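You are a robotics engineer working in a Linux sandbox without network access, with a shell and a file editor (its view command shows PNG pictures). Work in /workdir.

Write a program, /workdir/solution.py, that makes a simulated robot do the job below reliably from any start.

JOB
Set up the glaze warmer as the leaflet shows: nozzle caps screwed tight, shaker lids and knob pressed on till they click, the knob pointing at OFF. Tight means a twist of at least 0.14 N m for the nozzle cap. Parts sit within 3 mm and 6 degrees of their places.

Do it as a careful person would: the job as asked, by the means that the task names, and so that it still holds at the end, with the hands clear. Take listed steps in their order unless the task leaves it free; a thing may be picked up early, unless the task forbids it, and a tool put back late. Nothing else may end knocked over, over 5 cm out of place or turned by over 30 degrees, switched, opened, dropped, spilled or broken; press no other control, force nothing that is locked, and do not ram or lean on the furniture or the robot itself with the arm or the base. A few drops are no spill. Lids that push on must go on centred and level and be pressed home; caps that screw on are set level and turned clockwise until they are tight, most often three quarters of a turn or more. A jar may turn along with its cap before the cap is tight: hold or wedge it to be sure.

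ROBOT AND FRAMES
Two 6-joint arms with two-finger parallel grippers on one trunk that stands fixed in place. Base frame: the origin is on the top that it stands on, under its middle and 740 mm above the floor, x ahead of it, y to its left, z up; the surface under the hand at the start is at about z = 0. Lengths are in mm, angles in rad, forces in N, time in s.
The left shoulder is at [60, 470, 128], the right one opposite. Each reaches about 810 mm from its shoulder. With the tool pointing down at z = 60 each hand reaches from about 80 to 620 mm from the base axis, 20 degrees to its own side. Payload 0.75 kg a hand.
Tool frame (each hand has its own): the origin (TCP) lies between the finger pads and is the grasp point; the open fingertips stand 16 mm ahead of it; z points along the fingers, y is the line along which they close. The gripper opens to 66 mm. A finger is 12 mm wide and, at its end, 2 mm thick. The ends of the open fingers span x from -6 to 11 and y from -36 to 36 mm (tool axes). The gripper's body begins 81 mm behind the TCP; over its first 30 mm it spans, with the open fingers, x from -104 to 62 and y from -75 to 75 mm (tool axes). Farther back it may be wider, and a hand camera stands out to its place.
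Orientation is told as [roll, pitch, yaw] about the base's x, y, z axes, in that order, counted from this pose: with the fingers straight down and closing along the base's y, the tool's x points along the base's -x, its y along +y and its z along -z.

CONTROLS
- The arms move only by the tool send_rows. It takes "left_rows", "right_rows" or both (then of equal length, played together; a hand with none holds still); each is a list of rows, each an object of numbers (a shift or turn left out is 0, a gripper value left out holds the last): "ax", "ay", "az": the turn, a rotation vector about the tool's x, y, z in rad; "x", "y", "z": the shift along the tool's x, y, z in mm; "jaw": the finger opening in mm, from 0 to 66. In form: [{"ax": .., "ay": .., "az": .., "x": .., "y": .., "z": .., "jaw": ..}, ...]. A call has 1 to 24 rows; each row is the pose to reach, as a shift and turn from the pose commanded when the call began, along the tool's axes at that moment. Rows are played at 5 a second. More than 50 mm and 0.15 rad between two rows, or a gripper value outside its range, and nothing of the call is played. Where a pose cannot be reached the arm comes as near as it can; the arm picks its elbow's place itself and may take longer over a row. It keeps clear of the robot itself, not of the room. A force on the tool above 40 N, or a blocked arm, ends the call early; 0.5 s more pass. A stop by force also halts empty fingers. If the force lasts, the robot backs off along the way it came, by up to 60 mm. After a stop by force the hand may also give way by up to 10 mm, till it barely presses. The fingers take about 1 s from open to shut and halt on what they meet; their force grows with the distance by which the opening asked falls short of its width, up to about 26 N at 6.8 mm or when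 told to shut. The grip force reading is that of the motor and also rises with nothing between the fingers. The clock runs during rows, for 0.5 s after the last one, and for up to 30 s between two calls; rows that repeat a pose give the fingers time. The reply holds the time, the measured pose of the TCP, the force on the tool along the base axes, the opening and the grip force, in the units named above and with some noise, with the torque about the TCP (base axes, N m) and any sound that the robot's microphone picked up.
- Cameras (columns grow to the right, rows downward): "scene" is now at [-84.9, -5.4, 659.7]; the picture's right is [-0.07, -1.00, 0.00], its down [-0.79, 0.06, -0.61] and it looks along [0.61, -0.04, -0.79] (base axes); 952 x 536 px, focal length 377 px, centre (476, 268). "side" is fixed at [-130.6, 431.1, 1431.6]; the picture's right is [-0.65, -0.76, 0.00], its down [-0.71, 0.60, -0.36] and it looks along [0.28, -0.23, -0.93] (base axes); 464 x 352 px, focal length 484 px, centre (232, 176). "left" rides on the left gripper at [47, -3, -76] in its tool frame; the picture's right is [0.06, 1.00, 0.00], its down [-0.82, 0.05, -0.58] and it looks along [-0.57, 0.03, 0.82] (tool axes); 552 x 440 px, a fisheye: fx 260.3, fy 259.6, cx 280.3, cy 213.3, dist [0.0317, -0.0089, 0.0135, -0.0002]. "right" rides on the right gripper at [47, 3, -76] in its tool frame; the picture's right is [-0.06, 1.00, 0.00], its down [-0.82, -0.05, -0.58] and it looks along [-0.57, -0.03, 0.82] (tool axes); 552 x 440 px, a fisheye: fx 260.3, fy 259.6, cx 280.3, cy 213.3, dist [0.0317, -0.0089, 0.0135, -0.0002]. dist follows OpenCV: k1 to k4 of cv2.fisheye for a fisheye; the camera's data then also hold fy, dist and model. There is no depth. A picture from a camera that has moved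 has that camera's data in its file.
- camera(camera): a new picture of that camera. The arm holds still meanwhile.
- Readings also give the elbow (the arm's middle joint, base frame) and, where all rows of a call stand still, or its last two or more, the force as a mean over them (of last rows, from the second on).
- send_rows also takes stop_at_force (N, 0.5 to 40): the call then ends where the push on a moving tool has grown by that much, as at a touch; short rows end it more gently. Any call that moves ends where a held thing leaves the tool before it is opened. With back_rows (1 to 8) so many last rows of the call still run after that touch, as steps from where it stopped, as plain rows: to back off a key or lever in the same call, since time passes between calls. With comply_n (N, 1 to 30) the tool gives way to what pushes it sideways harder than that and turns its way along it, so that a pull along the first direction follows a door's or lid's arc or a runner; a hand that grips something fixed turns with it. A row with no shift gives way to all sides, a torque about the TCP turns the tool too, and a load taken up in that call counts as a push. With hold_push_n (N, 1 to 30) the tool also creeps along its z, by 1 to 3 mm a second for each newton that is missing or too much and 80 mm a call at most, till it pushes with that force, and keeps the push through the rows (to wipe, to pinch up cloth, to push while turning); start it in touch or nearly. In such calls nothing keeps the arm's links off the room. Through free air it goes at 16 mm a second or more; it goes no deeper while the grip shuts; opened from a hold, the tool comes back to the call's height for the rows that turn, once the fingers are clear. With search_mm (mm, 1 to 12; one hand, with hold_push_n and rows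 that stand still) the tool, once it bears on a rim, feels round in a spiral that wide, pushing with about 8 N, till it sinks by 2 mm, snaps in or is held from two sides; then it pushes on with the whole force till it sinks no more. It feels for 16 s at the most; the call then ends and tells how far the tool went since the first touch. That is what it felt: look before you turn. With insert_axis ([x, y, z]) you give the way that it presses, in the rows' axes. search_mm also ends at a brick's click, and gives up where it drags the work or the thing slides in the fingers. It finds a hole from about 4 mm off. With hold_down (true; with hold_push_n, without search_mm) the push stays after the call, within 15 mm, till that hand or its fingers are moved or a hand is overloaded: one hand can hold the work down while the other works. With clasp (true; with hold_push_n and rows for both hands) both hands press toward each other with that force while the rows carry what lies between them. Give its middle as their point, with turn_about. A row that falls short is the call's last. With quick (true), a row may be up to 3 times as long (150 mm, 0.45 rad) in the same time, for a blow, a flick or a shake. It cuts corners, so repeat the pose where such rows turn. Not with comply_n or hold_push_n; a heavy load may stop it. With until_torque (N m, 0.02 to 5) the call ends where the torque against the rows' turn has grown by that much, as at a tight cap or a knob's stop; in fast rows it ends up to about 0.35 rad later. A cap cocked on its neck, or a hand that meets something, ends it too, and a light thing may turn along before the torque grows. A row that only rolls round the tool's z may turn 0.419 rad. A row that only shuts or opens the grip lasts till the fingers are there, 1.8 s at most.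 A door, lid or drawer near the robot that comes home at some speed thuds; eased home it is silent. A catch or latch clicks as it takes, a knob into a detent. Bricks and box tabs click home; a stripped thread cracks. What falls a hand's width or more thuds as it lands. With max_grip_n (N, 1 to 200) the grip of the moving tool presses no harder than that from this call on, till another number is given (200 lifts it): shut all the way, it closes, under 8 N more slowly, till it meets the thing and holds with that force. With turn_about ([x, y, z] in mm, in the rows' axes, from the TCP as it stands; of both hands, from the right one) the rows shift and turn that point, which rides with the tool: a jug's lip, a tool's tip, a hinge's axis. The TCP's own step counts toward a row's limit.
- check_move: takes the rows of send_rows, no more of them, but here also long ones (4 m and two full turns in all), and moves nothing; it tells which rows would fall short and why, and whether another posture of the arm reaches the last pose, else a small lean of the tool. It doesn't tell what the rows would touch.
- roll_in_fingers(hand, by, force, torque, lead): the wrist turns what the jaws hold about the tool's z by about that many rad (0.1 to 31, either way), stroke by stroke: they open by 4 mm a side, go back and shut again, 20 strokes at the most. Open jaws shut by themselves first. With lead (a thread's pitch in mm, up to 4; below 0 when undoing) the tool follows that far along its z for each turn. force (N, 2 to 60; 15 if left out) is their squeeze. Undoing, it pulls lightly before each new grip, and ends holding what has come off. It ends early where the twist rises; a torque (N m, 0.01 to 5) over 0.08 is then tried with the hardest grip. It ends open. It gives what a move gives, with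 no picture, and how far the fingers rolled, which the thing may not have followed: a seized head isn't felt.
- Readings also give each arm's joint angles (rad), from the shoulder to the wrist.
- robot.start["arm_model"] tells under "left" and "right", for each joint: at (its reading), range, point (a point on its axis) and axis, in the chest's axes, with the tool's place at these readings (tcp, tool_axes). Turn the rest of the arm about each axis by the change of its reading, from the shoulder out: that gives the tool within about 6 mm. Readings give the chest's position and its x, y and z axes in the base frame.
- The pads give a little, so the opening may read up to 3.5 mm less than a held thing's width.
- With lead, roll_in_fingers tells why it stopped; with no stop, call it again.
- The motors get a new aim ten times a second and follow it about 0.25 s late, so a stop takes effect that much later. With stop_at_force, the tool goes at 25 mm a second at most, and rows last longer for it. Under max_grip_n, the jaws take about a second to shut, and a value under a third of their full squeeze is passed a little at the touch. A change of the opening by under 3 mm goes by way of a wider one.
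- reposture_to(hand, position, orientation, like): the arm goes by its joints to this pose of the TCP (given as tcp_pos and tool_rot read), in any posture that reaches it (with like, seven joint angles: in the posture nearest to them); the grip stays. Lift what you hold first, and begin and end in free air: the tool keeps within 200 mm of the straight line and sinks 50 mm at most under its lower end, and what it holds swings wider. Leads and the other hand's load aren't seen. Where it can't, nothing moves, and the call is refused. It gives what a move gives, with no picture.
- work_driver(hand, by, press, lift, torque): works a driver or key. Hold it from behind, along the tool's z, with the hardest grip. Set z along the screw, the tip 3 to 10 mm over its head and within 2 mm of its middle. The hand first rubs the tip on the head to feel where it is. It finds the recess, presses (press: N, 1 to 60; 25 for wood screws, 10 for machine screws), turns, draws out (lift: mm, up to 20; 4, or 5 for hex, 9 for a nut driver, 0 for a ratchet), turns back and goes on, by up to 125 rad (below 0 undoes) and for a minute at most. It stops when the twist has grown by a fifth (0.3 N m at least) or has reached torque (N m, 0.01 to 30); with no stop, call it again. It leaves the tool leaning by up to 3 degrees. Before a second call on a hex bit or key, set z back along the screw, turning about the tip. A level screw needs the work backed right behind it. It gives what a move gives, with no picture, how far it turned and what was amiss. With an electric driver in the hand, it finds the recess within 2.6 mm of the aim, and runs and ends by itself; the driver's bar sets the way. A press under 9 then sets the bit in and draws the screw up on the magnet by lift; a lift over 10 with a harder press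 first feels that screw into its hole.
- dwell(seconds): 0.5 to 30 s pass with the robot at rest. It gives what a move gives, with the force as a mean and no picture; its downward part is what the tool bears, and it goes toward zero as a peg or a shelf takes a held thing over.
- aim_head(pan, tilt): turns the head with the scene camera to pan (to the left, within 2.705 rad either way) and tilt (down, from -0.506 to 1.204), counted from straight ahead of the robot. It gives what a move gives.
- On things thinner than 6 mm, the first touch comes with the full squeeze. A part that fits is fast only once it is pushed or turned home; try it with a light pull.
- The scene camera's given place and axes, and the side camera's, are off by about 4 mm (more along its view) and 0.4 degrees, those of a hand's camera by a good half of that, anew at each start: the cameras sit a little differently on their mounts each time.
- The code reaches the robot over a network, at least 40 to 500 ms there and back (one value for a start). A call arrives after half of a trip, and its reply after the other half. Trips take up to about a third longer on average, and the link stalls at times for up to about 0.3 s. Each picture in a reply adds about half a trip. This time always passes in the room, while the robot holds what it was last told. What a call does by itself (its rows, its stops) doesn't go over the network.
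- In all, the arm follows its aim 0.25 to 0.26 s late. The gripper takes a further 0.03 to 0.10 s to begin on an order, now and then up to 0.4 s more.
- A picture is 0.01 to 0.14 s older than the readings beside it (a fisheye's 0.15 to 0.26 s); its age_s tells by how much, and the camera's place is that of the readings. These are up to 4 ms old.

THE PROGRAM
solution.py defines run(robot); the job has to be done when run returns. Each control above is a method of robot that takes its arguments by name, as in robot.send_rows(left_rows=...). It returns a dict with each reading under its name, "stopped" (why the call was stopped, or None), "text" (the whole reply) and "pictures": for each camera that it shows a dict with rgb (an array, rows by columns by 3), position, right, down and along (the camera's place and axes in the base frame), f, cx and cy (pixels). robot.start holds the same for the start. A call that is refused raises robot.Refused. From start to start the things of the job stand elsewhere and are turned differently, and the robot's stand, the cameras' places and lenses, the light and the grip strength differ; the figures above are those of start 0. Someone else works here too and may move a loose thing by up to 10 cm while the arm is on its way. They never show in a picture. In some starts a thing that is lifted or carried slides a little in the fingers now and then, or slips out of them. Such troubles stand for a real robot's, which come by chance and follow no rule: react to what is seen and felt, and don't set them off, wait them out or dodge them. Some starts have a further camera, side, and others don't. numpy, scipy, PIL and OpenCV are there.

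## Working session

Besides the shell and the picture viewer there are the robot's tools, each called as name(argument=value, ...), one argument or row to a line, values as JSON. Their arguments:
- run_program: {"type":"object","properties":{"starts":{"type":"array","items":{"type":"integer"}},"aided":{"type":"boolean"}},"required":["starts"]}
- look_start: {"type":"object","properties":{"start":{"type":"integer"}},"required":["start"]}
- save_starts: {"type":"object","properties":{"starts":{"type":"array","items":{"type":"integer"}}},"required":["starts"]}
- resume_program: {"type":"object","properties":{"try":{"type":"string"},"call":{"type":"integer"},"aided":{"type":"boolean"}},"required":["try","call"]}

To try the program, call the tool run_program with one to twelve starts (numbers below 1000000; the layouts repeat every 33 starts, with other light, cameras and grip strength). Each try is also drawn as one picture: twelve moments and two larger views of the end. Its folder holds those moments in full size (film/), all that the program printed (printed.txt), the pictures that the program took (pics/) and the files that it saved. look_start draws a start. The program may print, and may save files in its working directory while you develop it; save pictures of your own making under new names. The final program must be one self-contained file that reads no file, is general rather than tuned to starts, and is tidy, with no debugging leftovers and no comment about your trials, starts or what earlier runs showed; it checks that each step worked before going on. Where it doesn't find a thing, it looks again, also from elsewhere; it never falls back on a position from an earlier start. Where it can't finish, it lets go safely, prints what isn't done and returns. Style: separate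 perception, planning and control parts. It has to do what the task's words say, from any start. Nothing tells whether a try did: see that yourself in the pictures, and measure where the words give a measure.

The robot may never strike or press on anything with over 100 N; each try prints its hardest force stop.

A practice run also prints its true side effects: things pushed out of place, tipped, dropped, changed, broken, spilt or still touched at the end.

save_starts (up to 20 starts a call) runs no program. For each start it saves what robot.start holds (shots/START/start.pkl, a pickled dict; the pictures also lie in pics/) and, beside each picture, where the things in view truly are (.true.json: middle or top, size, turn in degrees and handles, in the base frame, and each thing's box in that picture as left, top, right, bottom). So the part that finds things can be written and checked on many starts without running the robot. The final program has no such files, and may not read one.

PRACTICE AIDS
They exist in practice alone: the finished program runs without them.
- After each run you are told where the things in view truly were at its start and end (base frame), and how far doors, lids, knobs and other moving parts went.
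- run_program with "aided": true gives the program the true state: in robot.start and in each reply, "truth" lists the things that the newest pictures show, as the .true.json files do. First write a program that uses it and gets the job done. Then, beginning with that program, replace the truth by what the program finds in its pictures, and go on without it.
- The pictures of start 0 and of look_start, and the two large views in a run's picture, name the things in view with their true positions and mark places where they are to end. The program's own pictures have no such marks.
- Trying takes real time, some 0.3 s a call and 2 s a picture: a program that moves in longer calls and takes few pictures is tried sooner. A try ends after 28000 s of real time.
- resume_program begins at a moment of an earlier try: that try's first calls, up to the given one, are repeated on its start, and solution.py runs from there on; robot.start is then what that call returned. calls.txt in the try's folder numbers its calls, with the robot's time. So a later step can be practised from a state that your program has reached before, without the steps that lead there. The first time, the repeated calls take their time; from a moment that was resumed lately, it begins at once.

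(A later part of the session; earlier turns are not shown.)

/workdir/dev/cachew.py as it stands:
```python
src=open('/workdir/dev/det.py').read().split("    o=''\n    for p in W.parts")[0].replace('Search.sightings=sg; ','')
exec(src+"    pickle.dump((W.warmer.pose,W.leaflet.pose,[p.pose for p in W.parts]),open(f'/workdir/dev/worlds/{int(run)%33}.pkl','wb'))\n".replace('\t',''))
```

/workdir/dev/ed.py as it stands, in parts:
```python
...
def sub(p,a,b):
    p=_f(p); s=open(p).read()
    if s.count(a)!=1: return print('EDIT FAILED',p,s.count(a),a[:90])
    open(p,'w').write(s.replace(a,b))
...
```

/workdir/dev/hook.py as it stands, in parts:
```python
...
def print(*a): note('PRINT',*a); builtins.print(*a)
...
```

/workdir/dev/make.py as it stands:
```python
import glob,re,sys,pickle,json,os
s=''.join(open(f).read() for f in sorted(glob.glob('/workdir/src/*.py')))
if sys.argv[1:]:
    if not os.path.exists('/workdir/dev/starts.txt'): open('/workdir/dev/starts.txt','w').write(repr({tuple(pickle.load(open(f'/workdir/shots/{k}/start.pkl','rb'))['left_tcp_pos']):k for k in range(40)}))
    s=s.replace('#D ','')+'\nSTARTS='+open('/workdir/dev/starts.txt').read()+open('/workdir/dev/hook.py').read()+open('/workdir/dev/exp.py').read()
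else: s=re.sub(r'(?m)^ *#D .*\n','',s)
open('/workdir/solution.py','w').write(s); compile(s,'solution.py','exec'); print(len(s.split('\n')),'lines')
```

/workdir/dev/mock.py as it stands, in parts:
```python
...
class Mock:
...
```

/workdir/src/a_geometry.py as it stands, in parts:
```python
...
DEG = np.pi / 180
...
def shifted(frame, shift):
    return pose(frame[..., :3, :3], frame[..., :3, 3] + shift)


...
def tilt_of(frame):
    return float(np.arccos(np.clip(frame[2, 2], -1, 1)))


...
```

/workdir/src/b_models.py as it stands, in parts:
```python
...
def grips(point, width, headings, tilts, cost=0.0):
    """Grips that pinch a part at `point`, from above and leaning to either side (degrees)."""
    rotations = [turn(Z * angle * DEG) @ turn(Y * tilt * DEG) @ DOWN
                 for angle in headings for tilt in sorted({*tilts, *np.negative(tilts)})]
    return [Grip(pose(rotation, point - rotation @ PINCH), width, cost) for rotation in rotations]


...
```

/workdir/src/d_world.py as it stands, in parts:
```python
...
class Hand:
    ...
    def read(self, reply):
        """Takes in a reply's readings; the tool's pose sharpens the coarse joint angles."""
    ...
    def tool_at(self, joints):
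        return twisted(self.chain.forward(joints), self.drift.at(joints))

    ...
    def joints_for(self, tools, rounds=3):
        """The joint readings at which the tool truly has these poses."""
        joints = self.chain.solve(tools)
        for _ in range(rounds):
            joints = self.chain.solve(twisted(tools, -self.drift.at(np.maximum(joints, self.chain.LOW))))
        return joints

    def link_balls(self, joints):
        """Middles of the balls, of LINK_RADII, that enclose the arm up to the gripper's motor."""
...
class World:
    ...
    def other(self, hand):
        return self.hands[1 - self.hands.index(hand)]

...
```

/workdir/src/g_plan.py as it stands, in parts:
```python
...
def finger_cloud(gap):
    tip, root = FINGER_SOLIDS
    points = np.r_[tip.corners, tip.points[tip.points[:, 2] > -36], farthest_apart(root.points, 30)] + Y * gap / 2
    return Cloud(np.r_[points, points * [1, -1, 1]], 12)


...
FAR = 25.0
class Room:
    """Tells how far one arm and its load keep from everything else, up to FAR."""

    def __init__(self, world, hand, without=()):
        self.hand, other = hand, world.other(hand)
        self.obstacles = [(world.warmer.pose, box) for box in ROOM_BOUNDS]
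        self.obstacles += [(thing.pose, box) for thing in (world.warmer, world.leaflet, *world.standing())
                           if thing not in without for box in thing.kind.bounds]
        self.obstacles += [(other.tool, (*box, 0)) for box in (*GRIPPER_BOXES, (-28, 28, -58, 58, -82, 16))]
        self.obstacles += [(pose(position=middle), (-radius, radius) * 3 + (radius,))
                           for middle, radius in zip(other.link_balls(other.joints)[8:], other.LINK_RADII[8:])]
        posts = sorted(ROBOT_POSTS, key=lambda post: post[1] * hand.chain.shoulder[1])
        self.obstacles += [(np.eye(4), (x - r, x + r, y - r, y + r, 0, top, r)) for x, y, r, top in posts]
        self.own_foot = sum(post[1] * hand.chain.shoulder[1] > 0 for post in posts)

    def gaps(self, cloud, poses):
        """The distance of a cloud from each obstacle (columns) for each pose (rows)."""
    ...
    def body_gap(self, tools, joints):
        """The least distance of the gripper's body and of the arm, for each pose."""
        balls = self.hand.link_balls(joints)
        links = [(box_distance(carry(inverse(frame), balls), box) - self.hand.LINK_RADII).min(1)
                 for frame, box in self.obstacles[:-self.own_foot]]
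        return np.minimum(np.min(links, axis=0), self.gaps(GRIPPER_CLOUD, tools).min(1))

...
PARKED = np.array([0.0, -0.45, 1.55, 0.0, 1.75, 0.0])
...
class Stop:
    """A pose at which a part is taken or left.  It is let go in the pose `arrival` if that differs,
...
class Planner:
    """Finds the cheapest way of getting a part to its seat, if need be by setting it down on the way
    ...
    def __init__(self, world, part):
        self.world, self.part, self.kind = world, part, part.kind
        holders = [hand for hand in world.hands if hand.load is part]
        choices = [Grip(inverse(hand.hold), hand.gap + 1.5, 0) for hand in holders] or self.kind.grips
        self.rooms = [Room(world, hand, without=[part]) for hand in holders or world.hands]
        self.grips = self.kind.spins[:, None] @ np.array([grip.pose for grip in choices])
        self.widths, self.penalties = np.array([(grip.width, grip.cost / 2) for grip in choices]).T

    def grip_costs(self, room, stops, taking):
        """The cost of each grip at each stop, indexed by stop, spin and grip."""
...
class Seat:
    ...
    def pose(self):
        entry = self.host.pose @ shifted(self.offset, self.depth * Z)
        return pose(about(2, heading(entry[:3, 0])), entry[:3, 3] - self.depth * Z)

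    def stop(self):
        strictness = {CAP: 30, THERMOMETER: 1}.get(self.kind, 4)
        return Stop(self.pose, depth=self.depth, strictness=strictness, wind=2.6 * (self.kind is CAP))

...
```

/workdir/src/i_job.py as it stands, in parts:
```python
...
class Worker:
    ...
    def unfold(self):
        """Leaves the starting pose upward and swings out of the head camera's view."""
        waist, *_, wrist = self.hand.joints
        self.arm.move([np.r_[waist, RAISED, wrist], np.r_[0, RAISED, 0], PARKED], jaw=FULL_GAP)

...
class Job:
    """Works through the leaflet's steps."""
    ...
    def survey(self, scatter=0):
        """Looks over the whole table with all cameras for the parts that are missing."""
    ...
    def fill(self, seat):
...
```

```bash
cd /workdir && cat src/b_models.py; sed -n 1,140p src/a_geometry.py
```

```text
DOWN = np.diag([-1.0, 1.0, -1.0])
PINCH = np.array([3.7, 0.0, 11.0])
FULL_GAP, EMPTY_GAP = 66.0, 1.5
FISHEYE_CIRCLE = 280
GRIPPER_ROW = 405
EDGE_SLOPE = 0.05


@dataclass(eq=False)
class Grip:
    """A way to hold a part: the tool's pose in the part's frame, the width held, and a penalty."""
    pose: np.ndarray
    width: float
    cost: float


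def grips(point, width, headings, tilts, cost=0.0):
    """Grips that pinch a part at `point`, from above and leaning to either side (degrees)."""
    rotations = [turn(Z * angle * DEG) @ turn(Y * tilt * DEG) @ DOWN
                 for angle in headings for tilt in sorted({*tilts, *np.negative(tilts)})]
    return [Grip(pose(rotation, point - rotation @ PINCH), width, cost) for rotation in rotations]


@dataclass(eq=False)
class Kind:
    """A sort of thing.  Its frame has the origin under its middle and z up as it is mounted."""
    name: str
    solids: list
    colour: int
    bounds: list                    # rounded boxes that enclose it: x0, x1, y0, y1, z0, z1, corner radius
    folds: int = 1                  # how many turns about z leave it as it is; ROUND for all
    rests: tuple = ((0, 0),)        # how it can lie on a level top: tilt and spin in degrees
    grips: list = field(default_factory=list)
    squat: bool = False             # whether it falls back onto its foot when let go at a slant

    def __post_init__(self):
        self.bounds = np.array(self.bounds, float)
        self.rests = [turn(Y * tilt * DEG) @ turn(Z * spin * DEG) for tilt, spin in self.rests]
        self.spins = np.array([pose(turn(Z * 2 * np.pi * k / self.folds)) for k in range(self.folds)])
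        corners = np.vstack([solid.corners for solid in self.solids])
        self.centre = (corners.min(0) + corners.max(0)) / 2
        self.radius = length(corners - self.centre).max()
        self.shell = corners[ConvexHull(corners).vertices]
        edges = np.vstack([solid.points for solid in self.solids])
        self.outside = np.r_[farthest_apart(self.shell, 32), farthest_apart(edges, 72)]


def nearest_spin(kind, place, like):
    """Among the poses that leave a thing just as `place` does, the one nearest to `like`."""
    relative = place[:3, :3].T @ like[:3, :3]
    spin = np.arctan2(relative[1, 0] - relative[0, 1], relative[0, 0] + relative[1, 1])
    return place @ pose(about(2, spin if kind.folds == ROUND else spin - wrapped(spin, 2 * np.pi / kind.folds)))


ROUND = 24
LEANS = (0, 15, 30, 45, 60, 75, 90)

INSERT = Kind(
    "water insert",
    [lathe([(0, 0, PAN), (4, 0, PAN, 107.5, 34), *arc(3, 59.6, 1, 0, 180, PAN, 107.5, 34), (0, 4, PAN, 107.5, 34),
            (0, 4, PAN)], steps=2, pitch=4.1),
     *[lathe([(1.5, 59.6, PAN, 15.9, 0), *arc(0, 84.5, 1.5, 0, 90, PAN, 15.9, 0)], (0, y, 0), 2) for y in (-36.2, 36.2)]],
    PAN, [(-111.5, 111.5, -38, 38, 0, 52, 0), (-111.5, 111.5, 35.5, 38, 0, 61, 0), (-111.5, 111.5, -38, -35.5, 0, 61, 0),
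          (-111.5, -109, -38, 38, 0, 61, 0), (109, 111.5, -38, 38, 0, 61, 0), (-17.5, 17.5, 34.5, 38, 0, 86, 0),
          (-17.5, 17.5, -38, -34.5, 0, 86, 0)], folds=2,
    grips=grips((0, 36.2, 72), 4, (0, 180), (0, 12, 24)))

WELLS = (-74.8, -15, 44.9)
PLATE = Kind(
    "well plate",
    [blocks([(1, -107.4, 107.4, -33.2, 33.2, 0, 3.8), (0, 85.7, 91.7, -3, 3, 0, 3.8)]
            + [(0, x - 21.7, x + 21.7, -21.7, 21.7, 0, 3.8) for x in WELLS]
            + [(1, x - 2.5, x + 2.5, -17.5, 17.5, 0, 22) for x in (-45, 15)], BLACK, 4.1)],
    BLACK, [(-108, 108, -34, 34, 0, 4, 0), (-48, -42, -18, 18, 0, 22, 0), (12, 18, -18, 18, 0, 22, 0)],
    grips=grips((15, 0, 13), 5, (90, 270), (0, 12, 24)))


def bottle(name, colour):
    profile = [(0, 0, colour), (9.6, 0, colour, 11.4, 11.4), (9.6, 83.5, WHITE, 11.4, 11.4), (9.6, 92, WHITE, 11.4, 11.4),
               (11, 99, WHITE, 8.2, 8.2), (15, 103, WHITE), (15.8, 106, WHITE), (11.9, 106, WHITE),
               *arc(10.6, 116.7, 1.3, 0, 180, WHITE), (9.3, 114.6, colour), (0, 114.6, colour)]
    return Kind(f"{name} bottle", [lathe(profile, steps=5)], colour,
                [(-21, 21, -21, 21, 0, 102, 9), (-13, 13, -13, 13, 0, 118, 13)], folds=4, rests=((0, 0), (90, 0)),
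                grips=grips((0, 0, 84), 42, (0,), LEANS[:3]) + grips((0, 0, 68), 42, (0,), LEANS[2:]))


def shaker(name, colour):
    profile = [(0, 0, colour), (19.95, 0, colour), (19.95, 44.5, WHITE), (19.95, 51.7, WHITE), (17.9, 51.7, WHITE),
               *arc(16.9, 59, 1, 0, 180, WHITE), (15.9, 54, colour), (0, 54, colour)]
    return Kind(f"{name} shaker", [lathe(profile)], colour, [(-20, 20, -20, 20, 0, 60, 20)], folds=ROUND,
                rests=((0, 0), (90, 0)), grips=grips((0, 0, 36), 40, (0,), LEANS))


BOTTLES = [bottle("chocolate", BROWN), bottle("strawberry", PINK), bottle("pandan", GREEN)]
SHAKERS = [shaker("red", RED), shaker("yellow", YELLOW), shaker("blue", BLUE)]

CAP = Kind(
    "nozzle cap",
    [lathe([(r, z, WHITE) for r, z in
            ((0, 14), (13.5, 14), (13.5, 0), (16.2, 0), (15.9, 15.8), (6, 16.1), (2, 42), (0, 42))])],
    WHITE, [(-16.5, 16.5, -16.5, 16.5, 0, 17, 16.5), (-5, 5, -5, 5, 0, 42, 5)], folds=ROUND,
    rests=((0, 0), (90, 0), (117, 0)), grips=grips((0, 0, 9), 32.6, (0,), LEANS + (7,)), squat=True)

LID = Kind(
    "shaker lid",
    [lathe([(r, z, STEEL) for r, z in ((0, 0), (21.5, 0), (21.5, 13.1), (16.5, 16), (0, 16))], steps=8)],
    STEEL, [(-21.5, 21.5, -21.5, 21.5, 0, 16, 21.5)], folds=ROUND,
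    grips=grips((0, 0, 8), 43, (0,), LEANS[:4]), squat=True)
# The lid's top has one hole in the middle and two rings of holes round it.
LID_TOP, HOLE_PITCH = 16.0, 6.0

THERMOMETER = Kind(
    "thermometer",
    [lathe([(r, z, STEEL) for r, z in
            ((0, 0), (1.2, 0), (2.4, 12), (2.4, 42), (7, 42), (7, 66.5), (16.2, 66.5), (16.2, 77), (0, 77))], steps=6)],
    STEEL, [(-16.5, 16.5, -16.5, 16.5, 66, 77, 16.5), (-7, 7, -7, 7, 42, 66, 7), (-3, 3, -3, 3, 0, 42, 3)],
    folds=ROUND, rests=((77.3, 0),),
    # Grips that lean one way hide the stem from the camera, behind the dial.
    grips=[Grip(grip.pose, grip.width, 6 * (-0.1 < grip.pose[2, 0] < 0.8))
           for grip in grips((0, 0, 71.5), 33, (0,), LEANS + (38,))])

KNOB = Kind(
    "heat knob",
    [lathe([(0, 0, BLACK), (16, 0, BLACK), (16, 5.2, BLACK), (0, 5.2, BLACK)]),
     hull([(x, y, z) for x, y in ((-15.2, -6), (-15.2, 6), (9.2, -6), (9.2, 6), (18.4, 0)) for z in (5.2, 21)], BLACK),
     patch(1.5, 16, -1.7, 1.7, 21.2, WHITE)],
    BLACK, [(-16, 16, -16, 16, 0, 6, 16), (-15, 19, -6.5, 6.5, 0, 21, 3)], rests=((0, 0), (121, 90), (121, -90)),
    grips=grips((0, 0, 14), 12.4, (0, 180), LEANS) + grips((0, 0, 5), 32, (0, 40, 140, 180, 220, 320), LEANS[2:], 2),
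    squat=True)

BOARD_TOP, DECK_TOP, WARMER_TOP = 12.0, 44.0, 92.0
RINGS = [(-53.2, y, DECK_TOP) for y in (98.2, 38.2, -21.8)]
SHAFT = (-44.1, -92, DECK_TOP)

WARMER = Kind(
    "warmer",
    [blocks([(1, -89.6, 89.6, -134, 134, BOARD_TOP, DECK_TOP), (1, -5.2, 89.6, -134, 134, BOARD_TOP, WARMER_TOP - 0.3),
             (0, 3.2, 81, -113.4, 113.4, 34, WARMER_TOP - 0.3)], CREAM, 4),
     *[lathe([(24.6, 0, kind.colour), (24.6, 11, kind.colour), (20.7, 11, kind.colour), (20.7, 0, kind.colour)], place)
       for place, kind in zip(RINGS, SHAKERS)],
     *[Solid([[(-5.4, y + 15, 80.3), (-5.4, y - 15, 80.3), (-5.4, y - 15, 87.5), (-5.4, y + 15, 87.5)]], kind.colour)
       for y, kind in zip((75, 15, -45), BOTTLES)],
     patch(-85.9, -9.5, -126.5, -57, DECK_TOP + 0.3, BLACK),
     lathe([(7.9, 0, STEEL), (7.9, 1.6, STEEL), (2.4, 1.6, STEEL), (2.4, 12.2, STEEL), (0, 12.2, STEEL)], SHAFT, 4),
     lathe([(10, 0, WOOD, 144.7, 409.6), (10, BOARD_TOP, WOOD, 144.7, 409.6), (0, BOARD_TOP, WOOD)], (50, 0, 0), 3, 7.3),
     lathe([(12, BOARD_TOP, WOOD), (12, 58, WOOD), (3.5, 58, BLACK), (0, 58, BLACK)], (170, -330, 0), 5)],
    CREAM, [(-105, 205, -420, 420, 0, BOARD_TOP, 10), (20, 70, 190, 380, 0, 20, 0), (-90, 90, -135, 135, 0, DECK_TOP, 0),
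            (-6, 90, -135, 135, 0, WARMER_TOP, 0), (158, 182, -342, -318, 0, 58, 12), (-47, -41, -95, -89, 0, 56, 3),
            *[(x - 24.5, x + 24.5, y - 24.5, y + 24.5, 0, z + 11, 24.5) for x, y, z in RINGS]])
GROUND_BOXES = 4

LEAFLET = Kind(
    "leaflet", [hull([(x, y, z) for y in (-211, 211) for x, z in ((0, 0), (0, 304), (2, 0), (2, 304))], UNKNOWN, 6.1)],
    UNKNOWN, [(0, 160, -212, 212, 0, 305, 0)])
LEAFLET_POSE = pose(turn(Y * 0.5), (219, 0, 0))

# The table top, the wall to the left of the warmer and the wall behind it, in the warmer's frame.
TABLE_TOP = patch(-700, 420, -1200, 625, 0, TABLE, 500)
ROOM_BOUNDS = np.array([(-2e3, 2e3, -2e3, 2e3, -500, 0, 0), (-2e3, 2e3, 625, 2e3, 0, 2e3, 0), (420, 2e3, -2e3, 2e3, 0, 2e3, 0)])

# The finger on the tool's +y side, with y counted from its pad, as two convex pieces.
FINGER = [np.array([(8.6, 0, 16.5), (-1.2, 0, 16.5), (8.6, 2.2, 16.5), (-1.2, 2.2, 16.5),
                    (-27.5, 7.3, -55), (-21, 23, -55), (19, 23.3, -34), (19, 5, -34)]),
          np.array([(x, y, z) for y in (6, 25.5) for x, z in ((20, -36), (28, -47), (29, -55), (21, -82), (-17, -82), (-17, -55))])]
FINGER_SOLIDS = [hull(points, BLACK, 6) for points in FINGER]
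# Pieces of a finger's silhouette in its hand's camera, each with the finger on its right.
FINGER_LINES = np.array([[(14.7, 14.8, -13.4), (9.4, 3.9, 12.6)], [(6.2, 0, 16.6), (1.2, 0, 16.6)],
                         [(-3.3, 0.6, 10.8), (-25, 6.6, -48.2)]])
# Boxes round the rest of the gripper in the tool's frame: rail, camera, bracket and motor.
GRIPPER_BOXES = [(-32, 32, -75, 75, -125, -81), (33, 62, -17, 17, -110, -66), (-104, -30, -30, 30, -150, -88),
                 (-40, 40, -42, 42, -215, -120)]
# Upright cylinders round the arms' feet and the head's mast: x, y, radius and height.
ROBOT_POSTS = [(60, 470, 110, 22), (60, -470, 110, 22), (60, 470, 75, 160), (60, -470, 75, 160),
               (-80, 470, 95, 75), (-80, -470, 95, 75), (0, 0, 52, 45), (-10, 0, 28, 140), (-40, 0, 30, 280)]


class Chain:
    """The kinematics of one arm: waist, shoulder, elbow, forearm roll, wrist pitch and wrist roll."""
    UPPER, CRANK, FORE, HAND = 305.85, 0.19595, 300.0, 199.74
    LOW = np.array([-2.9, -1.7, 0.26, -2.6, 0.25, -2.94])
    HIGH = np.array([2.9, 1.2, 2.9, 2.6, 2.16, 2.94])

    def __init__(self, shoulder):
        self.shoulder = np.asarray(shoulder, float)
        self.sense = -np.sign(self.shoulder[1])

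    def links(self, joints):
        """The tool's pose, the joints' axes, and a point on each axis."""
        waist, shoulder, elbow, roll, pitch, wrist = np.moveaxis(joints, -1, 0)
        base = about(2, self.sense * waist)
        forearm = base @ about(1, shoulder + elbow) @ about(2, self.sense * roll)
        tool = forearm @ about(1, pitch) @ about(2, self.sense * wrist)
        middle = self.shoulder + self.UPPER * (base @ about(1, shoulder + self.CRANK))[..., 2]
        end = middle + self.FORE * forearm[..., 2]
        axes = [self.sense * base[..., 2], base[..., 1], base[..., 1],
                self.sense * forearm[..., 2], forearm[..., 1], self.sense * tool[..., 2]]
        start = np.broadcast_to(self.shoulder, end.shape)
        return pose(tool, end + self.HAND * tool[..., 2]), np.stack(axes, -2), np.stack([start, start, middle, end, end, end], -2)

    def forward(self, joints):
        return self.links(joints)[0]

    def jacobian(self, joints, point=None):
        """The twist about `point` (or the tool's origin) per radian of each joint."""
        tool, axes, places = self.links(joints)
        return np.c_[axes, cross(axes, (tool[:3, 3] if point is None else point) - places)].T

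    def solve(self, tools):
        """Joint angles for tool poses.  Out of reach, the elbow's angle falls below its range."""
        reach = tools[..., :3, 3] - self.HAND * tools[..., :3, 2] - self.shoulder
        span = length(reach)
        waist = np.arctan2(reach[..., 1], reach[..., 0])
        bend = np.arccos(np.clip((span ** 2 - self.UPPER ** 2 - self.FORE ** 2) / (2 * self.UPPER * self.FORE), -1, 1))
        lean = np.arccos(reach[..., 2] / span) - np.arctan2(self.FORE * np.sin(bend), self.UPPER + self.FORE * np.cos(bend))
        rest = np.swapaxes(about(2, waist) @ about(1, lean + bend), -1, -2) @ tools[..., :3, :3]
        beyond = np.maximum(span - self.UPPER - self.FORE, 0) / 100
        return np.stack([self.sense * waist, lean - self.CRANK, bend + self.CRANK - beyond,
                         self.sense * np.arctan2(rest[..., 1, 2], rest[..., 0, 2]),
                         np.arccos(np.clip(rest[..., 2, 2], -1, 1)),
                         self.sense * np.arctan2(rest[..., 2, 1], -rest[..., 2, 0])], axis=-1)

    def slack(self, joints):
        """How far the joints are from their nearest limit; negative beyond it."""
        return np.minimum(joints - self.LOW, self.HIGH - joints).min(-1)
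"""Sets up the glaze warmer as its leaflet shows.

Lengths are in mm, angles in rad.  A pose is a 4 x 4 matrix.  A twist is a turn (rotation vector)
about a pose's own origin followed by a shift, both along the axes of the outer frame.

The file has five parts: geometry, models of the things, perception, planning and control, and
the job that ties them together.
"""
import contextlib
import functools
import itertools
from dataclasses import dataclass, field

import cv2
import numpy as np
from scipy.linalg import block_diag
from scipy.optimize import least_squares
from scipy.spatial import ConvexHull
from scipy.spatial.distance import cdist
from scipy.spatial.transform import Rotation

# ======================================================================================
# Geometry
# ======================================================================================

X, Y, Z = np.eye(3)
DEG = np.pi / 180


def turn(vector):
    """The rotation matrix of a rotation vector, or a stack of them."""
    vector = np.asarray(vector, float)
    return cv2.Rodrigues(vector)[0] if vector.ndim == 1 else Rotation.from_rotvec(vector).as_matrix()


def turn_vector(matrix):
    """The rotation vector of a rotation matrix."""
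    sine = np.array([matrix[2, 1] - matrix[1, 2], matrix[0, 2] - matrix[2, 0], matrix[1, 0] - matrix[0, 1]]) / 2
    if np.trace(matrix) > 2.9999:
        return sine
    return cv2.Rodrigues(np.ascontiguousarray(matrix))[0].ravel()


def about(axis, angles):
    """Rotation matrices about a coordinate axis (0, 1 or 2)."""
    u, v = (axis + 1) % 3, (axis + 2) % 3
    result = np.zeros(np.shape(angles) + (3, 3))
    result[..., axis, axis] = 1
    result[..., u, u] = result[..., v, v] = np.cos(angles)
    result[..., v, u] = np.sin(angles)
    result[..., u, v] = -result[..., v, u]
    return result


def pose(rotation=np.eye(3), position=(0, 0, 0)):
    result = np.zeros(np.broadcast_shapes(np.shape(rotation)[:-2], np.shape(position)[:-1]) + (4, 4))
    result[..., :3, :3], result[..., :3, 3], result[..., 3, 3] = rotation, position, 1
    return result


def inverse(frame):
    return pose(frame[:3, :3].T, -frame[:3, :3].T @ frame[:3, 3])


def carry(frame, points):
    """Points given in a frame (or in each of a stack of frames), expressed in the outer frame."""
    turned = np.asarray(points) @ np.swapaxes(frame[..., :3, :3], -1, -2)
    return turned + (frame[..., :3, 3] if np.ndim(points) == 1 else frame[..., None, :3, 3])


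def shifted(frame, shift):
    return pose(frame[..., :3, :3], frame[..., :3, 3] + shift)


def turned_about(frame, vector, point):
    rotation = turn(vector)
    return pose(rotation, point - rotation @ point) @ frame


def twisted(frame, twist):
    return pose(turn(twist[..., :3]) @ frame[..., :3, :3], frame[..., :3, 3] + twist[..., 3:])


def twist_between(start, end):
    return np.r_[turn_vector(end[:3, :3] @ start[:3, :3].T), end[:3, 3] - start[:3, 3]]


def length(vectors):
    return np.sqrt(np.einsum("...i,...i->...", vectors, vectors))


def unit(vectors):
    vectors = np.asarray(vectors, float)
    return vectors / np.maximum(length(vectors), 1e-12)[..., None]


def cross(a, b):
    return np.stack([a[..., 1] * b[..., 2] - a[..., 2] * b[..., 1],
                     a[..., 2] * b[..., 0] - a[..., 0] * b[..., 2],
                     a[..., 0] * b[..., 1] - a[..., 1] * b[..., 0]], axis=-1)


def swing(start, end):
    """The shortest rotation vector that takes one direction to another."""
    axis = cross(start, end)
    return unit(axis) * np.arctan2(length(axis), start @ end)


def wrapped(angle, period=2 * np.pi):
    return (angle + period / 2) % period - period / 2


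def tilt_of(frame):
    return float(np.arccos(np.clip(frame[2, 2], -1, 1)))


def heading(vector):
    return float(np.arctan2(vector[1], vector[0]))


def lever(arm):
    """Maps a twist about one point to the same motion as a twist about the point `arm` further on."""
    result = np.eye(6)
    result[3:, :3] = cross(np.eye(3), np.asarray(arm, float)).T
    return result


def spread(turns, shifts):
    """The covariance of a twist with these standard deviations."""
    return np.diag(np.r_[np.broadcast_to(turns, 3), np.broadcast_to(shifts, 3)] ** 2.0)


def lattice(*axes):
    return np.stack(np.meshgrid(*axes, indexing="ij"), axis=-1).reshape(-1, len(axes)).astype(float)


class Solid:
    """A surface of flat convex faces, with sample points along its edges."""

    def __init__(self, faces, materials, pitch=3.0):
```

```bash
cd /workdir && cat dev/ed.py dev/cachew.py dev/lib.py; pgrep -af cachew; cat > /tmp/e.py <<'E'
import sys; sys.path.insert(0,'/workdir/dev')
from ed import *
sub('g_','''    """Tells how far one arm and its load keep from everything else, up to FAR."""

    def __init__(self, world, hand, without=()):
        self.hand, other = hand, world.other(hand)
''','''    """Tells how far one arm and its load keep from everything else, up to FAR.  With `alone`, the other
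    arm is taken to be parked."""

    def __init__(self, world, hand, without=(), alone=False):
        self.hand, other = hand, world.other(hand)
        posture = PARKED if alone else other.joints
''')
sub('g_','[(other.tool, (*box, 0))','[(other.tool_at(posture), (*box, 0))')
sub('g_','other.link_balls(other.joints)[8:]','other.link_balls(posture)[8:]')
sub('g_','Room(world, hand, without=[part]) for hand','Room(world, hand, without=[part], alone=True) for hand')
E
python3 /tmp/e.py; export OMP_NUM_THREADS=1; P=1 timeout 500 python3 dev/mock.py 0 | cut -c1-150
```

```text
import glob
def _f(p): return glob.glob('/workdir/src/'+(p+'m' if p=='b_' else p)+'*.py')[0] if '/' not in p else p
def sub(p,a,b):
    p=_f(p); s=open(p).read()
    if s.count(a)!=1: return print('EDIT FAILED',p,s.count(a),a[:90])
    open(p,'w').write(s.replace(a,b))
def between(p,a,b,new):
    p=_f(p); s=open(p).read()
    if s.count(a)!=1 or b and b not in s[s.index(a)+1:]: open('/tmp/failed_edit.txt','w').write(new); return print('EDIT FAILED (text in /tmp/failed_edit.txt)',p,s.count(a),a[:90])
    i=s.index(a); j=s.index(b,i+1) if b else len(s); open(p,'w').write(s[:i]+new+s[j:])
src=open('/workdir/dev/det.py').read().split("    o=''\n    for p in W.parts")[0].replace('Search.sightings=sg; ','')
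exec(src+"    pickle.dump((W.warmer.pose,W.leaflet.pose,[p.pose for p in W.parts]),open(f'/workdir/dev/worlds/{int(run)%33}.pkl','wb'))\n".replace('\t',''))
import pickle,time,glob,sys
sys.path.insert(0,'/workdir/dev')
from mont import mont
for _f in sorted(glob.glob('/workdir/src/*.py')): exec(compile(open(_f).read(),_f,'exec'))
np.set_printoptions(precision=2,suppress=True,linewidth=200)
def tool_pose(r,h):
    a=r[h+'_tool_rot']; return pose(turn(Z*a[2])@turn(Y*a[1])@turn(X*a[0])@DOWN,r[h+'_tcp_pos'])
def draw(pic,bodies,s=2,col=(255,0,255)):
    im=cv2.resize(pic.rgb[...,::-1],None,fx=s,fy=s,interpolation=cv2.INTER_CUBIC)
    for b in bodies:
        c=Contour(pic,b,bodies,2000)
        if len(c):
            for u in c.trace()[0]: cv2.circle(im,tuple(np.rint((u+.5)*s*16-8).astype(int)),8,col,-1,cv2.LINE_AA,4)
    cs,_=cv2.findContours(cv2.resize(pic.valid.astype('u1'),im.shape[1::-1],interpolation=0),cv2.RETR_LIST,cv2.CHAIN_APPROX_NONE); cv2.drawContours(im,cs,-1,(255,128,0),1)
    return im
NAMES={'water insert':INSERT,'well plate':PLATE,'dial thermometer':THERMOMETER,'nozzle cap':CAP,'shaker lid':LID,'heat knob':KNOB,**{k.name.replace(' ',' glaze '):k for k in BOTTLES},**{k.name.replace(' ',' sugar '):k for k in SHAKERS}}
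def versus(part,truth):
    c=[t for t in truth if NAMES.get(t['name']) is part.kind]
    if not c: return None
    t=min(c,key=lambda t:length(part.centre-t['centre']))
    yaw=wrapped(heading(part.pose[:3,0])/DEG-t['yaw']+90*(part.kind is KNOB),360/part.kind.folds) if part.kind.folds<9 and t['tilt']<20 else 0
    return np.r_[part.centre-t['centre'],tilt_of(part.pose)/DEG-t['tilt'],yaw],t
== 0
45 PLAN water insert left final cost 0.1 lean 0 0 [460.4 372.5  54.9]
74 PLAN well plate left final cost 2.7 lean 0 0 [318.7 311.0  31.3]
106 PLAN thermometer right final cost 4.4 lean 43 45 [ 465.5 -391.1   16.1]
140 PLAN chocolate bottle left final cost 0.0 lean 0 0 [410.8 155.9  71.2]
171 PLAN strawberry bottle left final cost 0.8 lean 0 0 [140.4 224.9  59.1]
197 PLAN pandan bottle right final cost 0.1 lean 0 0 [134.0  79.4  59.0]
230 PLAN nozzle cap right [110.0 -80.0   0.0] cost 12.8 lean 0 0 [ 375.4 -179.0   33.1]
251 PLAN nozzle cap left final cost 1.3 lean 0 0 [110.0 -80.0  21.0]
303 PLAN nozzle cap right final cost 4.2 lean 7 7 [ 375.6 -257.1   33.2]
428 PLAN nozzle cap right [ 350.0 -340.0   12.0] cost 16.9 lean 42 47 [ 384.8 -446.7   11.8]
455 PLAN nozzle cap right final cost 1.3 lean 0 0 [ 350.0 -330.1   33.0]
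520 PLAN red shaker right final cost 9.3 lean 60 30 [ 120.9 -194.8   19.9]
555 PLAN yellow shaker right final cost 9.9 lean 45 45 [ 107.0 -267.5   19.9]
591 PLAN blue shaker right final cost 1.2 lean 15 15 [ 148.6 -357.6   30.2]
618 PLAN shaker lid right final cost 4.6 lean 15 15 [ 297.7 -178.9   20.0]
646 PLAN shaker lid right final cost 2.3 lean 0 0 [ 310.9 -248.9   20.1]
675 PLAN shaker lid right final cost 2.1 lean 0 0 [ 259.2 -379.6   20.1]
703 PLAN heat knob right final cost 0.2 lean 0 0 [ 436.9 -232.2   22.6]
The glaze warmer is set up.
sim 742 calls 260 pics 156 cpu 32
```

```bash
cd /workdir && export OMP_NUM_THREADS=1; cat > /tmp/d.py <<'E'
import sys; sys.argv=sys.argv[:1]
exec(open('/workdir/dev/mock.py').read())
k=19
cache=pickle.load(open(f'/workdir/dev/worlds/{k}.pkl','rb')); R=Mock(pickle.load(open(f'/workdir/shots/{k}/start.pkl','rb'))); J=Job(R)
for w in J.workers.values(): w.unfold()
J.survey(); J.fill(J.seats[0])
W=J.world; print(W.warmer.pose[:3,3])
for p in W.parts: print(p.kind.name,p.centre,tilt_of(p.pose)/DEG)
P=Planner(W,W.parts[1]); g=J.seats[1].stop()
for room in P.rooms:
    print(room.hand.name,P.grip_costs(room,[Stop(W.parts[1].pose)],True),P.grip_costs(room,[g],False))
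    tools=g.pose@P.grips[0]; q=room.hand.joints_for(tools); print(q*10); print(room.hand.joints_for(shifted(tools,38*Z))*10); print(room.body_gap(tools,q)); print(room.gaps(finger_cloud(14),tools).min(1))
    tools=W.parts[1].pose@P.grips[0]; q=room.hand.joints_for(tools); print(q*10); print(room.body_gap(tools,q)); print(room.gaps(finger_cloud(14),tools).min(1))
E
python3 /tmp/d.py
```

```text
[321.7 -27.9  -0.0]
water insert [363.8 -28.1  77.0] 0.0
well plate [368.2 256.9  31.2] 0.08184852810783344
chocolate bottle [269.9 364.2  70.9] 0.06947642695598505
strawberry bottle [102.8 218.0  20.9] 89.99225295769227
pandan bottle [177.3 313.0  59.0] 0.10258547631410321
red shaker [ 152.0 -291.0   19.9] 89.99773295992945
yellow shaker [ 262.6 -310.2   42.4] 0.034472037832513104
blue shaker [ 179.5 -424.4   30.2] 0.021726058947438804
heat knob [ 536.7 -272.3   17.2] 40.133046663106136
thermometer [ 559.7 -433.6    9.7] 77.30013356134019
nozzle cap [ 401.8 -217.0   33.1] 0.02206946547783843
shaker lid [ 342.5 -310.6   20.1] 0.007974573150842951
nozzle cap [ 434.3 -366.6   33.2] 0.012124787756908242
shaker lid [ 283.9 -204.6   20.1] 0.020084188397147144
nozzle cap [ 397.4 -466.5   27.2] 26.698611132745235
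shaker lid [ 325.0 -401.8   20.1] 0.0005866866370083601
left [[[1.0 0.3 0.0 0.2 0.7 1.5 0.6 0.3 0.5 1.0]]] [[[inf inf inf inf inf inf inf inf inf inf]]]
[[ 11.6   8.1   7.5  -3.9  14.1  11.9]
 [ 11.0   9.9   3.7  -1.9  16.8  10.6]
 [ 10.3  10.8   0.0  -0.0  18.7  10.3]
 [  9.7  11.0  -2.1   1.9  19.6  10.3]
 [  9.2  11.3  -4.1   3.7  20.5  10.5]
 [  9.3  11.2  -3.8   3.7  20.5 -20.8]
 [  9.8  10.9  -1.8   1.9  19.6 -21.0]
 [ 10.4  10.8   0.4  -0.0  18.7 -21.0]
 [ 11.1   9.4   4.8  -1.9  16.3 -20.6]
 [ 11.7   8.0   7.9  -3.9  13.9 -19.3]]
[[ 11.6   8.3   5.9  -3.8  15.5  11.3]
 [ 11.0  10.2   1.0  -1.9  18.3  10.3]
 [ 10.3  10.2  -1.2  -0.0  19.2  10.3]
 [  9.7  10.4  -3.2   1.9  20.2  10.4]
 [  9.2  10.7  -5.1   3.8  21.0  10.7]
 [  9.3  10.7  -4.8   3.9  21.1 -20.6]
 [  9.8  10.4  -2.9   1.9  20.2 -20.9]
 [ 10.4  10.2  -0.8  -0.0  19.2 -21.0]
 [ 11.1  10.2   1.3  -1.9  18.3 -21.0]
 [ 11.7   8.1   6.4  -3.8  15.2 -19.9]]
[25.0 25.0 25.0 25.0 25.0 25.0 25.0 25.0 25.0 25.0]
[-0.0  0.6  1.5  0.6 -0.0 -0.0  0.6  1.5  0.6 -0.0]
[[  7.9   1.1  21.6  -5.1   6.3  11.6]
 [  7.1   1.6  20.3  -1.9   8.0   8.2]
 [  6.3   2.5  18.8  -0.0  10.1   6.3]
 [  5.7   3.6  17.3   1.2  12.3   5.2]
 [  5.2   4.9  15.7   2.0  14.5   4.6]
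 [  5.3   4.7  16.0   2.1  14.5 -26.8]
 [  5.8   3.4  17.5   1.2  12.3 -26.2]
 [  6.4   2.4  19.1  -0.0  10.0 -25.0]
 [  7.2   1.5  20.5  -1.9   7.9 -23.0]
 [  8.1   1.0  21.8  -5.2   6.2 -19.5]]
[25.0 25.0 25.0 25.0 25.0 25.0 25.0 25.0 25.0 25.0]
[6.1 6.7 7.6 6.7 6.1 6.1 6.7 7.6 6.7 6.1]
right [[[inf inf inf inf inf inf inf inf inf inf]]] [[[inf 4.3 2.7 4.3 inf inf 4.5 2.9 4.3 inf]]]
[[ 10.9   4.8  13.4  -4.1  11.5  12.3]
 [ 10.2   5.4  11.9  -1.9  13.0  10.6]
 [  9.5   6.4  10.1   0.0  14.9   9.5]
 [  8.8   7.8   7.8   1.6  17.2   9.0]
 [  8.3   9.9   4.2   3.4  20.0   9.3]
 [  8.4   9.4   5.1   3.3  19.6 -22.2]
 [  8.9   7.5   8.2   1.6  17.0 -22.3]
 [  9.6   6.2  10.4   0.0  14.8 -21.8]
 [ 10.3   5.3  12.2  -1.9  12.9 -20.6]
 [ 11.1   4.7  13.7  -4.1  11.4 -18.9]]
[[ 10.9   4.5  12.6  -3.9  12.6  11.9]
 [ 10.2   5.3  10.9  -1.8  14.2  10.4]
 [  9.5   6.4   8.9   0.0  16.2   9.5]
 [  8.8   8.0   6.1   1.7  18.6   9.2]
 [  8.3  10.4   1.2   3.7  21.6  10.0]
 [  8.4  10.4   1.5   3.7  21.7 -21.3]
 [  8.9   7.7   6.7   1.7  18.4 -22.1]
 [  9.6   6.2   9.2   0.0  16.0 -21.8]
 [ 10.3   5.1  11.2  -1.8  14.0 -20.9]
 [ 11.1   4.4  12.8  -3.9  12.5 -19.4]]
[25.0 25.0 25.0 25.0 25.0 25.0 25.0 25.0 25.0 25.0]
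[-0.0  0.6  1.5  0.6 -0.0 -0.0  0.6  1.5  0.6 -0.0]
[[ 12.6  12.4 -12.8  -4.0  15.7  12.4]
 [ 12.1  12.3 -14.3  -2.0  16.4  12.0]
 [ 11.6  12.3 -16.0   0.0  17.2  11.6]
 [ 11.1  12.4 -17.7   1.9  18.0  11.5]
 [ 10.6  12.6 -19.5   3.8  18.8  11.5]
 [ 10.7  12.5 -19.2   3.9  18.8 -19.8]
 [ 11.2  12.3 -17.4   1.9  18.0 -19.8]
 [ 11.7  12.3 -15.7   0.0  17.2 -19.7]
 [ 12.2  12.3 -14.1  -2.0  16.4 -19.4]
 [ 12.7  12.5 -12.6  -4.0  15.7 -18.9]]
[25.0 25.0 25.0 25.0 25.0 25.0 25.0 25.0 25.0 25.0]
[6.1 6.7 7.6 6.7 6.1 6.1 6.7 7.6 6.7 6.1]
```

```bash
cd /workdir && export OMP_NUM_THREADS=1; cat > /tmp/e.py <<'E'
import sys; sys.path.insert(0,'/workdir/dev')
from ed import *
sub('b_','grips=grips((15, 0, 13), 5, (90, 270), (0, 12, 24)))','grips=grips((15, 0, 14), 5, (90, 270), (0, 12, 24)) + grips((-45, 0, 14), 5, (90, 270), (0, 12, 24), 2))')
E
python3 /tmp/e.py; P=1 timeout 550 python3 dev/mock.py 19 1 6 7| cut -c1-150
```

```text
== 19
44 PLAN water insert left final cost 0.9 lean 12 12 [518.7 337.9  54.9]
72 PLAN well plate left final cost 4.0 lean 0 0 [368.2 256.9  31.2]
105 PLAN thermometer right final cost 3.4 lean 39 38 [ 559.7 -433.6    9.7]
140 PLAN chocolate bottle left final cost 0.0 lean 0 0 [269.9 364.2  70.9]
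170 PLAN strawberry bottle left [270.0 460.0   0.0] cost 15.4 lean 45 45 [102.8 218.0  20.9]
197 PLAN strawberry bottle left final cost 2.0 lean 15 15 [270.0 460.0  59.0]
225 PLAN pandan bottle left final cost 5.9 lean 30 30 [177.3 313.0  59.0]
253 PLAN nozzle cap right final cost 9.2 lean 15 15 [ 401.8 -217.0   33.1]
404 PLAN nozzle cap right final cost 2.3 lean 0 0 [ 434.3 -366.6   33.2]
456 PLAN nozzle cap right final cost 1.0 lean 27 0 [ 397.4 -466.5   27.2]
507 PLAN red shaker right final cost 10.6 lean 45 45 [ 152.0 -291.0   19.9]
538 PLAN yellow shaker right final cost 0.5 lean 0 0 [ 262.6 -310.2   42.4]
567 PLAN blue shaker right final cost 1.3 lean 15 15 [ 179.5 -424.4   30.2]
594 PLAN shaker lid right final cost 4.1 lean 15 15 [ 283.9 -204.6   20.1]
620 PLAN shaker lid right final cost 2.1 lean 0 0 [ 342.5 -310.6   20.1]
648 PLAN shaker lid right final cost 2.1 lean 0 0 [ 325.0 -401.8   20.1]
676 PLAN heat knob right [ 249.0 -239.4   12.0] cost 15.0 lean 23 60 [ 536.7 -272.3   17.2]
698 PLAN heat knob right final cost 0.3 lean 0 0 [ 250.0 -239.9   22.6]
The glaze warmer is set up.
sim 735 calls 263 pics 162 cpu 22
== 1
43 PLAN water insert left final cost 1.3 lean 13 12 [553.5 336.5  52.6]
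73 PLAN well plate left final cost 4.0 lean 0 0 [373.4 267.5  31.2]
105 PLAN thermometer right final cost 3.4 lean 39 38 [ 469.0 -479.3    9.6]
140 PLAN chocolate bottle left final cost 0.2 lean 0 0 [488.1 121.5  71.2]
172 PLAN strawberry bottle left final cost 3.5 lean 11 15 [196.2 427.6  64.1]
200 PLAN pandan bottle left [130.0 -80.0   0.0] cost 14.1 lean 45 45 [140.1 295.0  20.8]
230 PLAN pandan bottle right final cost 0.0 lean 0 0 [130.0 -80.0  59.0]
263 PLAN nozzle cap right [130.0   0.0   0.0] cost 13.1 lean 0 0 [ 412.5 -198.2   33.2]
284 PLAN nozzle cap left final cost 1.3 lean 0 0 [130.0   0.0  21.0]
337 PLAN nozzle cap right final cost 3.0 lean 7 7 [ 449.0 -307.4   33.2]
442 PLAN nozzle cap right final cost 1.2 lean 0 0 [ 405.7 -394.4   33.0]
494 PLAN red shaker right final cost 10.0 lean 45 45 [ 175.2 -248.0   20.0]
525 PLAN yellow shaker right final cost 0.5 lean 0 0 [ 295.0 -308.0   42.6]
554 PLAN blue shaker right final cost 0.7 lean 0 0 [ 194.8 -372.8   30.2]
579 PLAN shaker lid right final cost 4.2 lean 15 15 [ 352.0 -222.1   20.0]
606 PLAN shaker lid right final cost 2.1 lean 0 0 [ 366.2 -310.0   20.1]
635 PLAN shaker lid right final cost 2.7 lean 14 15 [ 328.6 -444.9   17.6]
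664 PLAN heat knob right final cost 0.3 lean 0 0 [ 506.7 -211.0   22.6]
The glaze warmer is set up.
sim 699 calls 242 pics 147 cpu 17
== 6
44 PLAN water insert left final cost 0.1 lean 1 0 [499.9 457.2  53.7]
77 PLAN well plate left final cost 2.5 lean 0 0 [369.9 369.5  31.1]
113 PLAN thermometer right final cost 4.8 lean 7 60 [ 554.0 -230.3   15.8]
152 PLAN chocolate bottle left final cost 1.2 lean 15 15 [289.3 396.1  71.1]
there is no way to bring the strawberry bottle
there is no way to bring the strawberry bottle
there is no way to bring the strawberry bottle
187 PLAN pandan bottle left final cost 0.0 lean 0 0 [179.1 164.7  59.0]
215 PLAN nozzle cap right final cost 3.6 lean 7 7 [ 426.7 -120.1   33.0]
325 PLAN nozzle cap right [130.0   0.0   0.0] cost 12.8 lean 0 0 [ 454.2 -199.4   33.1]
350 PLAN nozzle cap left final cost 1.3 lean 0 0 [130.0   0.0  21.0]
403 PLAN red shaker left final cost 1.6 lean 15 15 [ 243.3 -126.9   42.3]
430 PLAN yellow shaker right final cost 2.7 lean 15 15 [ 292.9 -205.5   42.5]
462 PLAN blue shaker right final cost 0.8 lean 0 0 [ 195.1 -260.9   30.2]
491 PLAN shaker lid right final cost 13.8 lean 45 45 [ 352.6 -130.5   20.1]
523 PLAN shaker lid right final cost 7.6 lean 30 30 [ 349.1 -198.4   20.1]
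559 PLAN shaker lid right final cost 3.2 lean 11 15 [ 320.8 -345.0   16.6]
592 PLAN heat knob right final cost 2.0 lean 0 0 [ 523.8 -162.0   22.6]
Not done: strawberry bottle, cap of the strawberry bottle
sim 630 calls 223 pics 129 cpu 21
== 7
44 PLAN water insert left final cost 0.1 lean 0 0 [430.6 360.5  55.3]
73 PLAN well plate left final cost 1.9 lean 0 0 [325.7 360.6  31.1]
105 PLAN thermometer left final cost 4.3 lean 17 60 [421.1 -67.3  21.6]
135 PLAN chocolate bottle left final cost 0.0 lean 0 0 [280.8 527.6  59.1]
168 PLAN strawberry bottle left [388.3 298.3  33.0] cost 21.6 lean 15 15 [183.6 269.6  33.1]
188 PLAN strawberry bottle left final cost 9.2 lean 60 30 [430.0 340.0  33.0]
225 PLAN pandan bottle left final cost 0.0 lean 0 0 [122.7 265.6  59.2]
253 PLAN nozzle cap right [110.0 -80.0   0.0] cost 12.7 lean 0 0 [ 377.3 -129.8   33.1]
278 PLAN nozzle cap left final cost 1.3 lean 0 0 [110.0 -80.0  21.0]
331 PLAN nozzle cap right [110.0 -80.0   0.0] cost 12.7 lean 0 0 [ 391.9 -205.1   33.1]
360 PLAN nozzle cap left final cost 1.3 lean 0 0 [110.0 -80.0  21.0]
413 PLAN nozzle cap right final cost 3.1 lean 7 7 [ 363.5 -383.2   21.0]
519 PLAN red shaker left final cost 1.7 lean 15 15 [ 241.6 -128.4   42.5]
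554 PLAN yellow shaker right final cost 1.4 lean 15 15 [ 195.0 -221.1   42.2]
585 PLAN blue shaker right final cost 11.3 lean 47 45 [ 103.2 -320.0   19.7]
621 PLAN shaker lid right final cost 8.0 lean 30 30 [ 299.6 -129.2   20.1]
659 PLAN shaker lid right final cost 4.3 lean 15 15 [ 299.3 -207.1   20.1]
690 PLAN shaker lid right final cost 2.2 lean 0 0 [ 289.9 -370.0    8.1]
719 PLAN heat knob right final cost 0.5 lean 0 0 [ 446.2 -155.2   22.5]
The glaze warmer is set up.
sim 754 calls 260 pics 151 cpu 21
```

```bash
cd /workdir && python3 dev/make.py dev
```

```text
2563 lines
```

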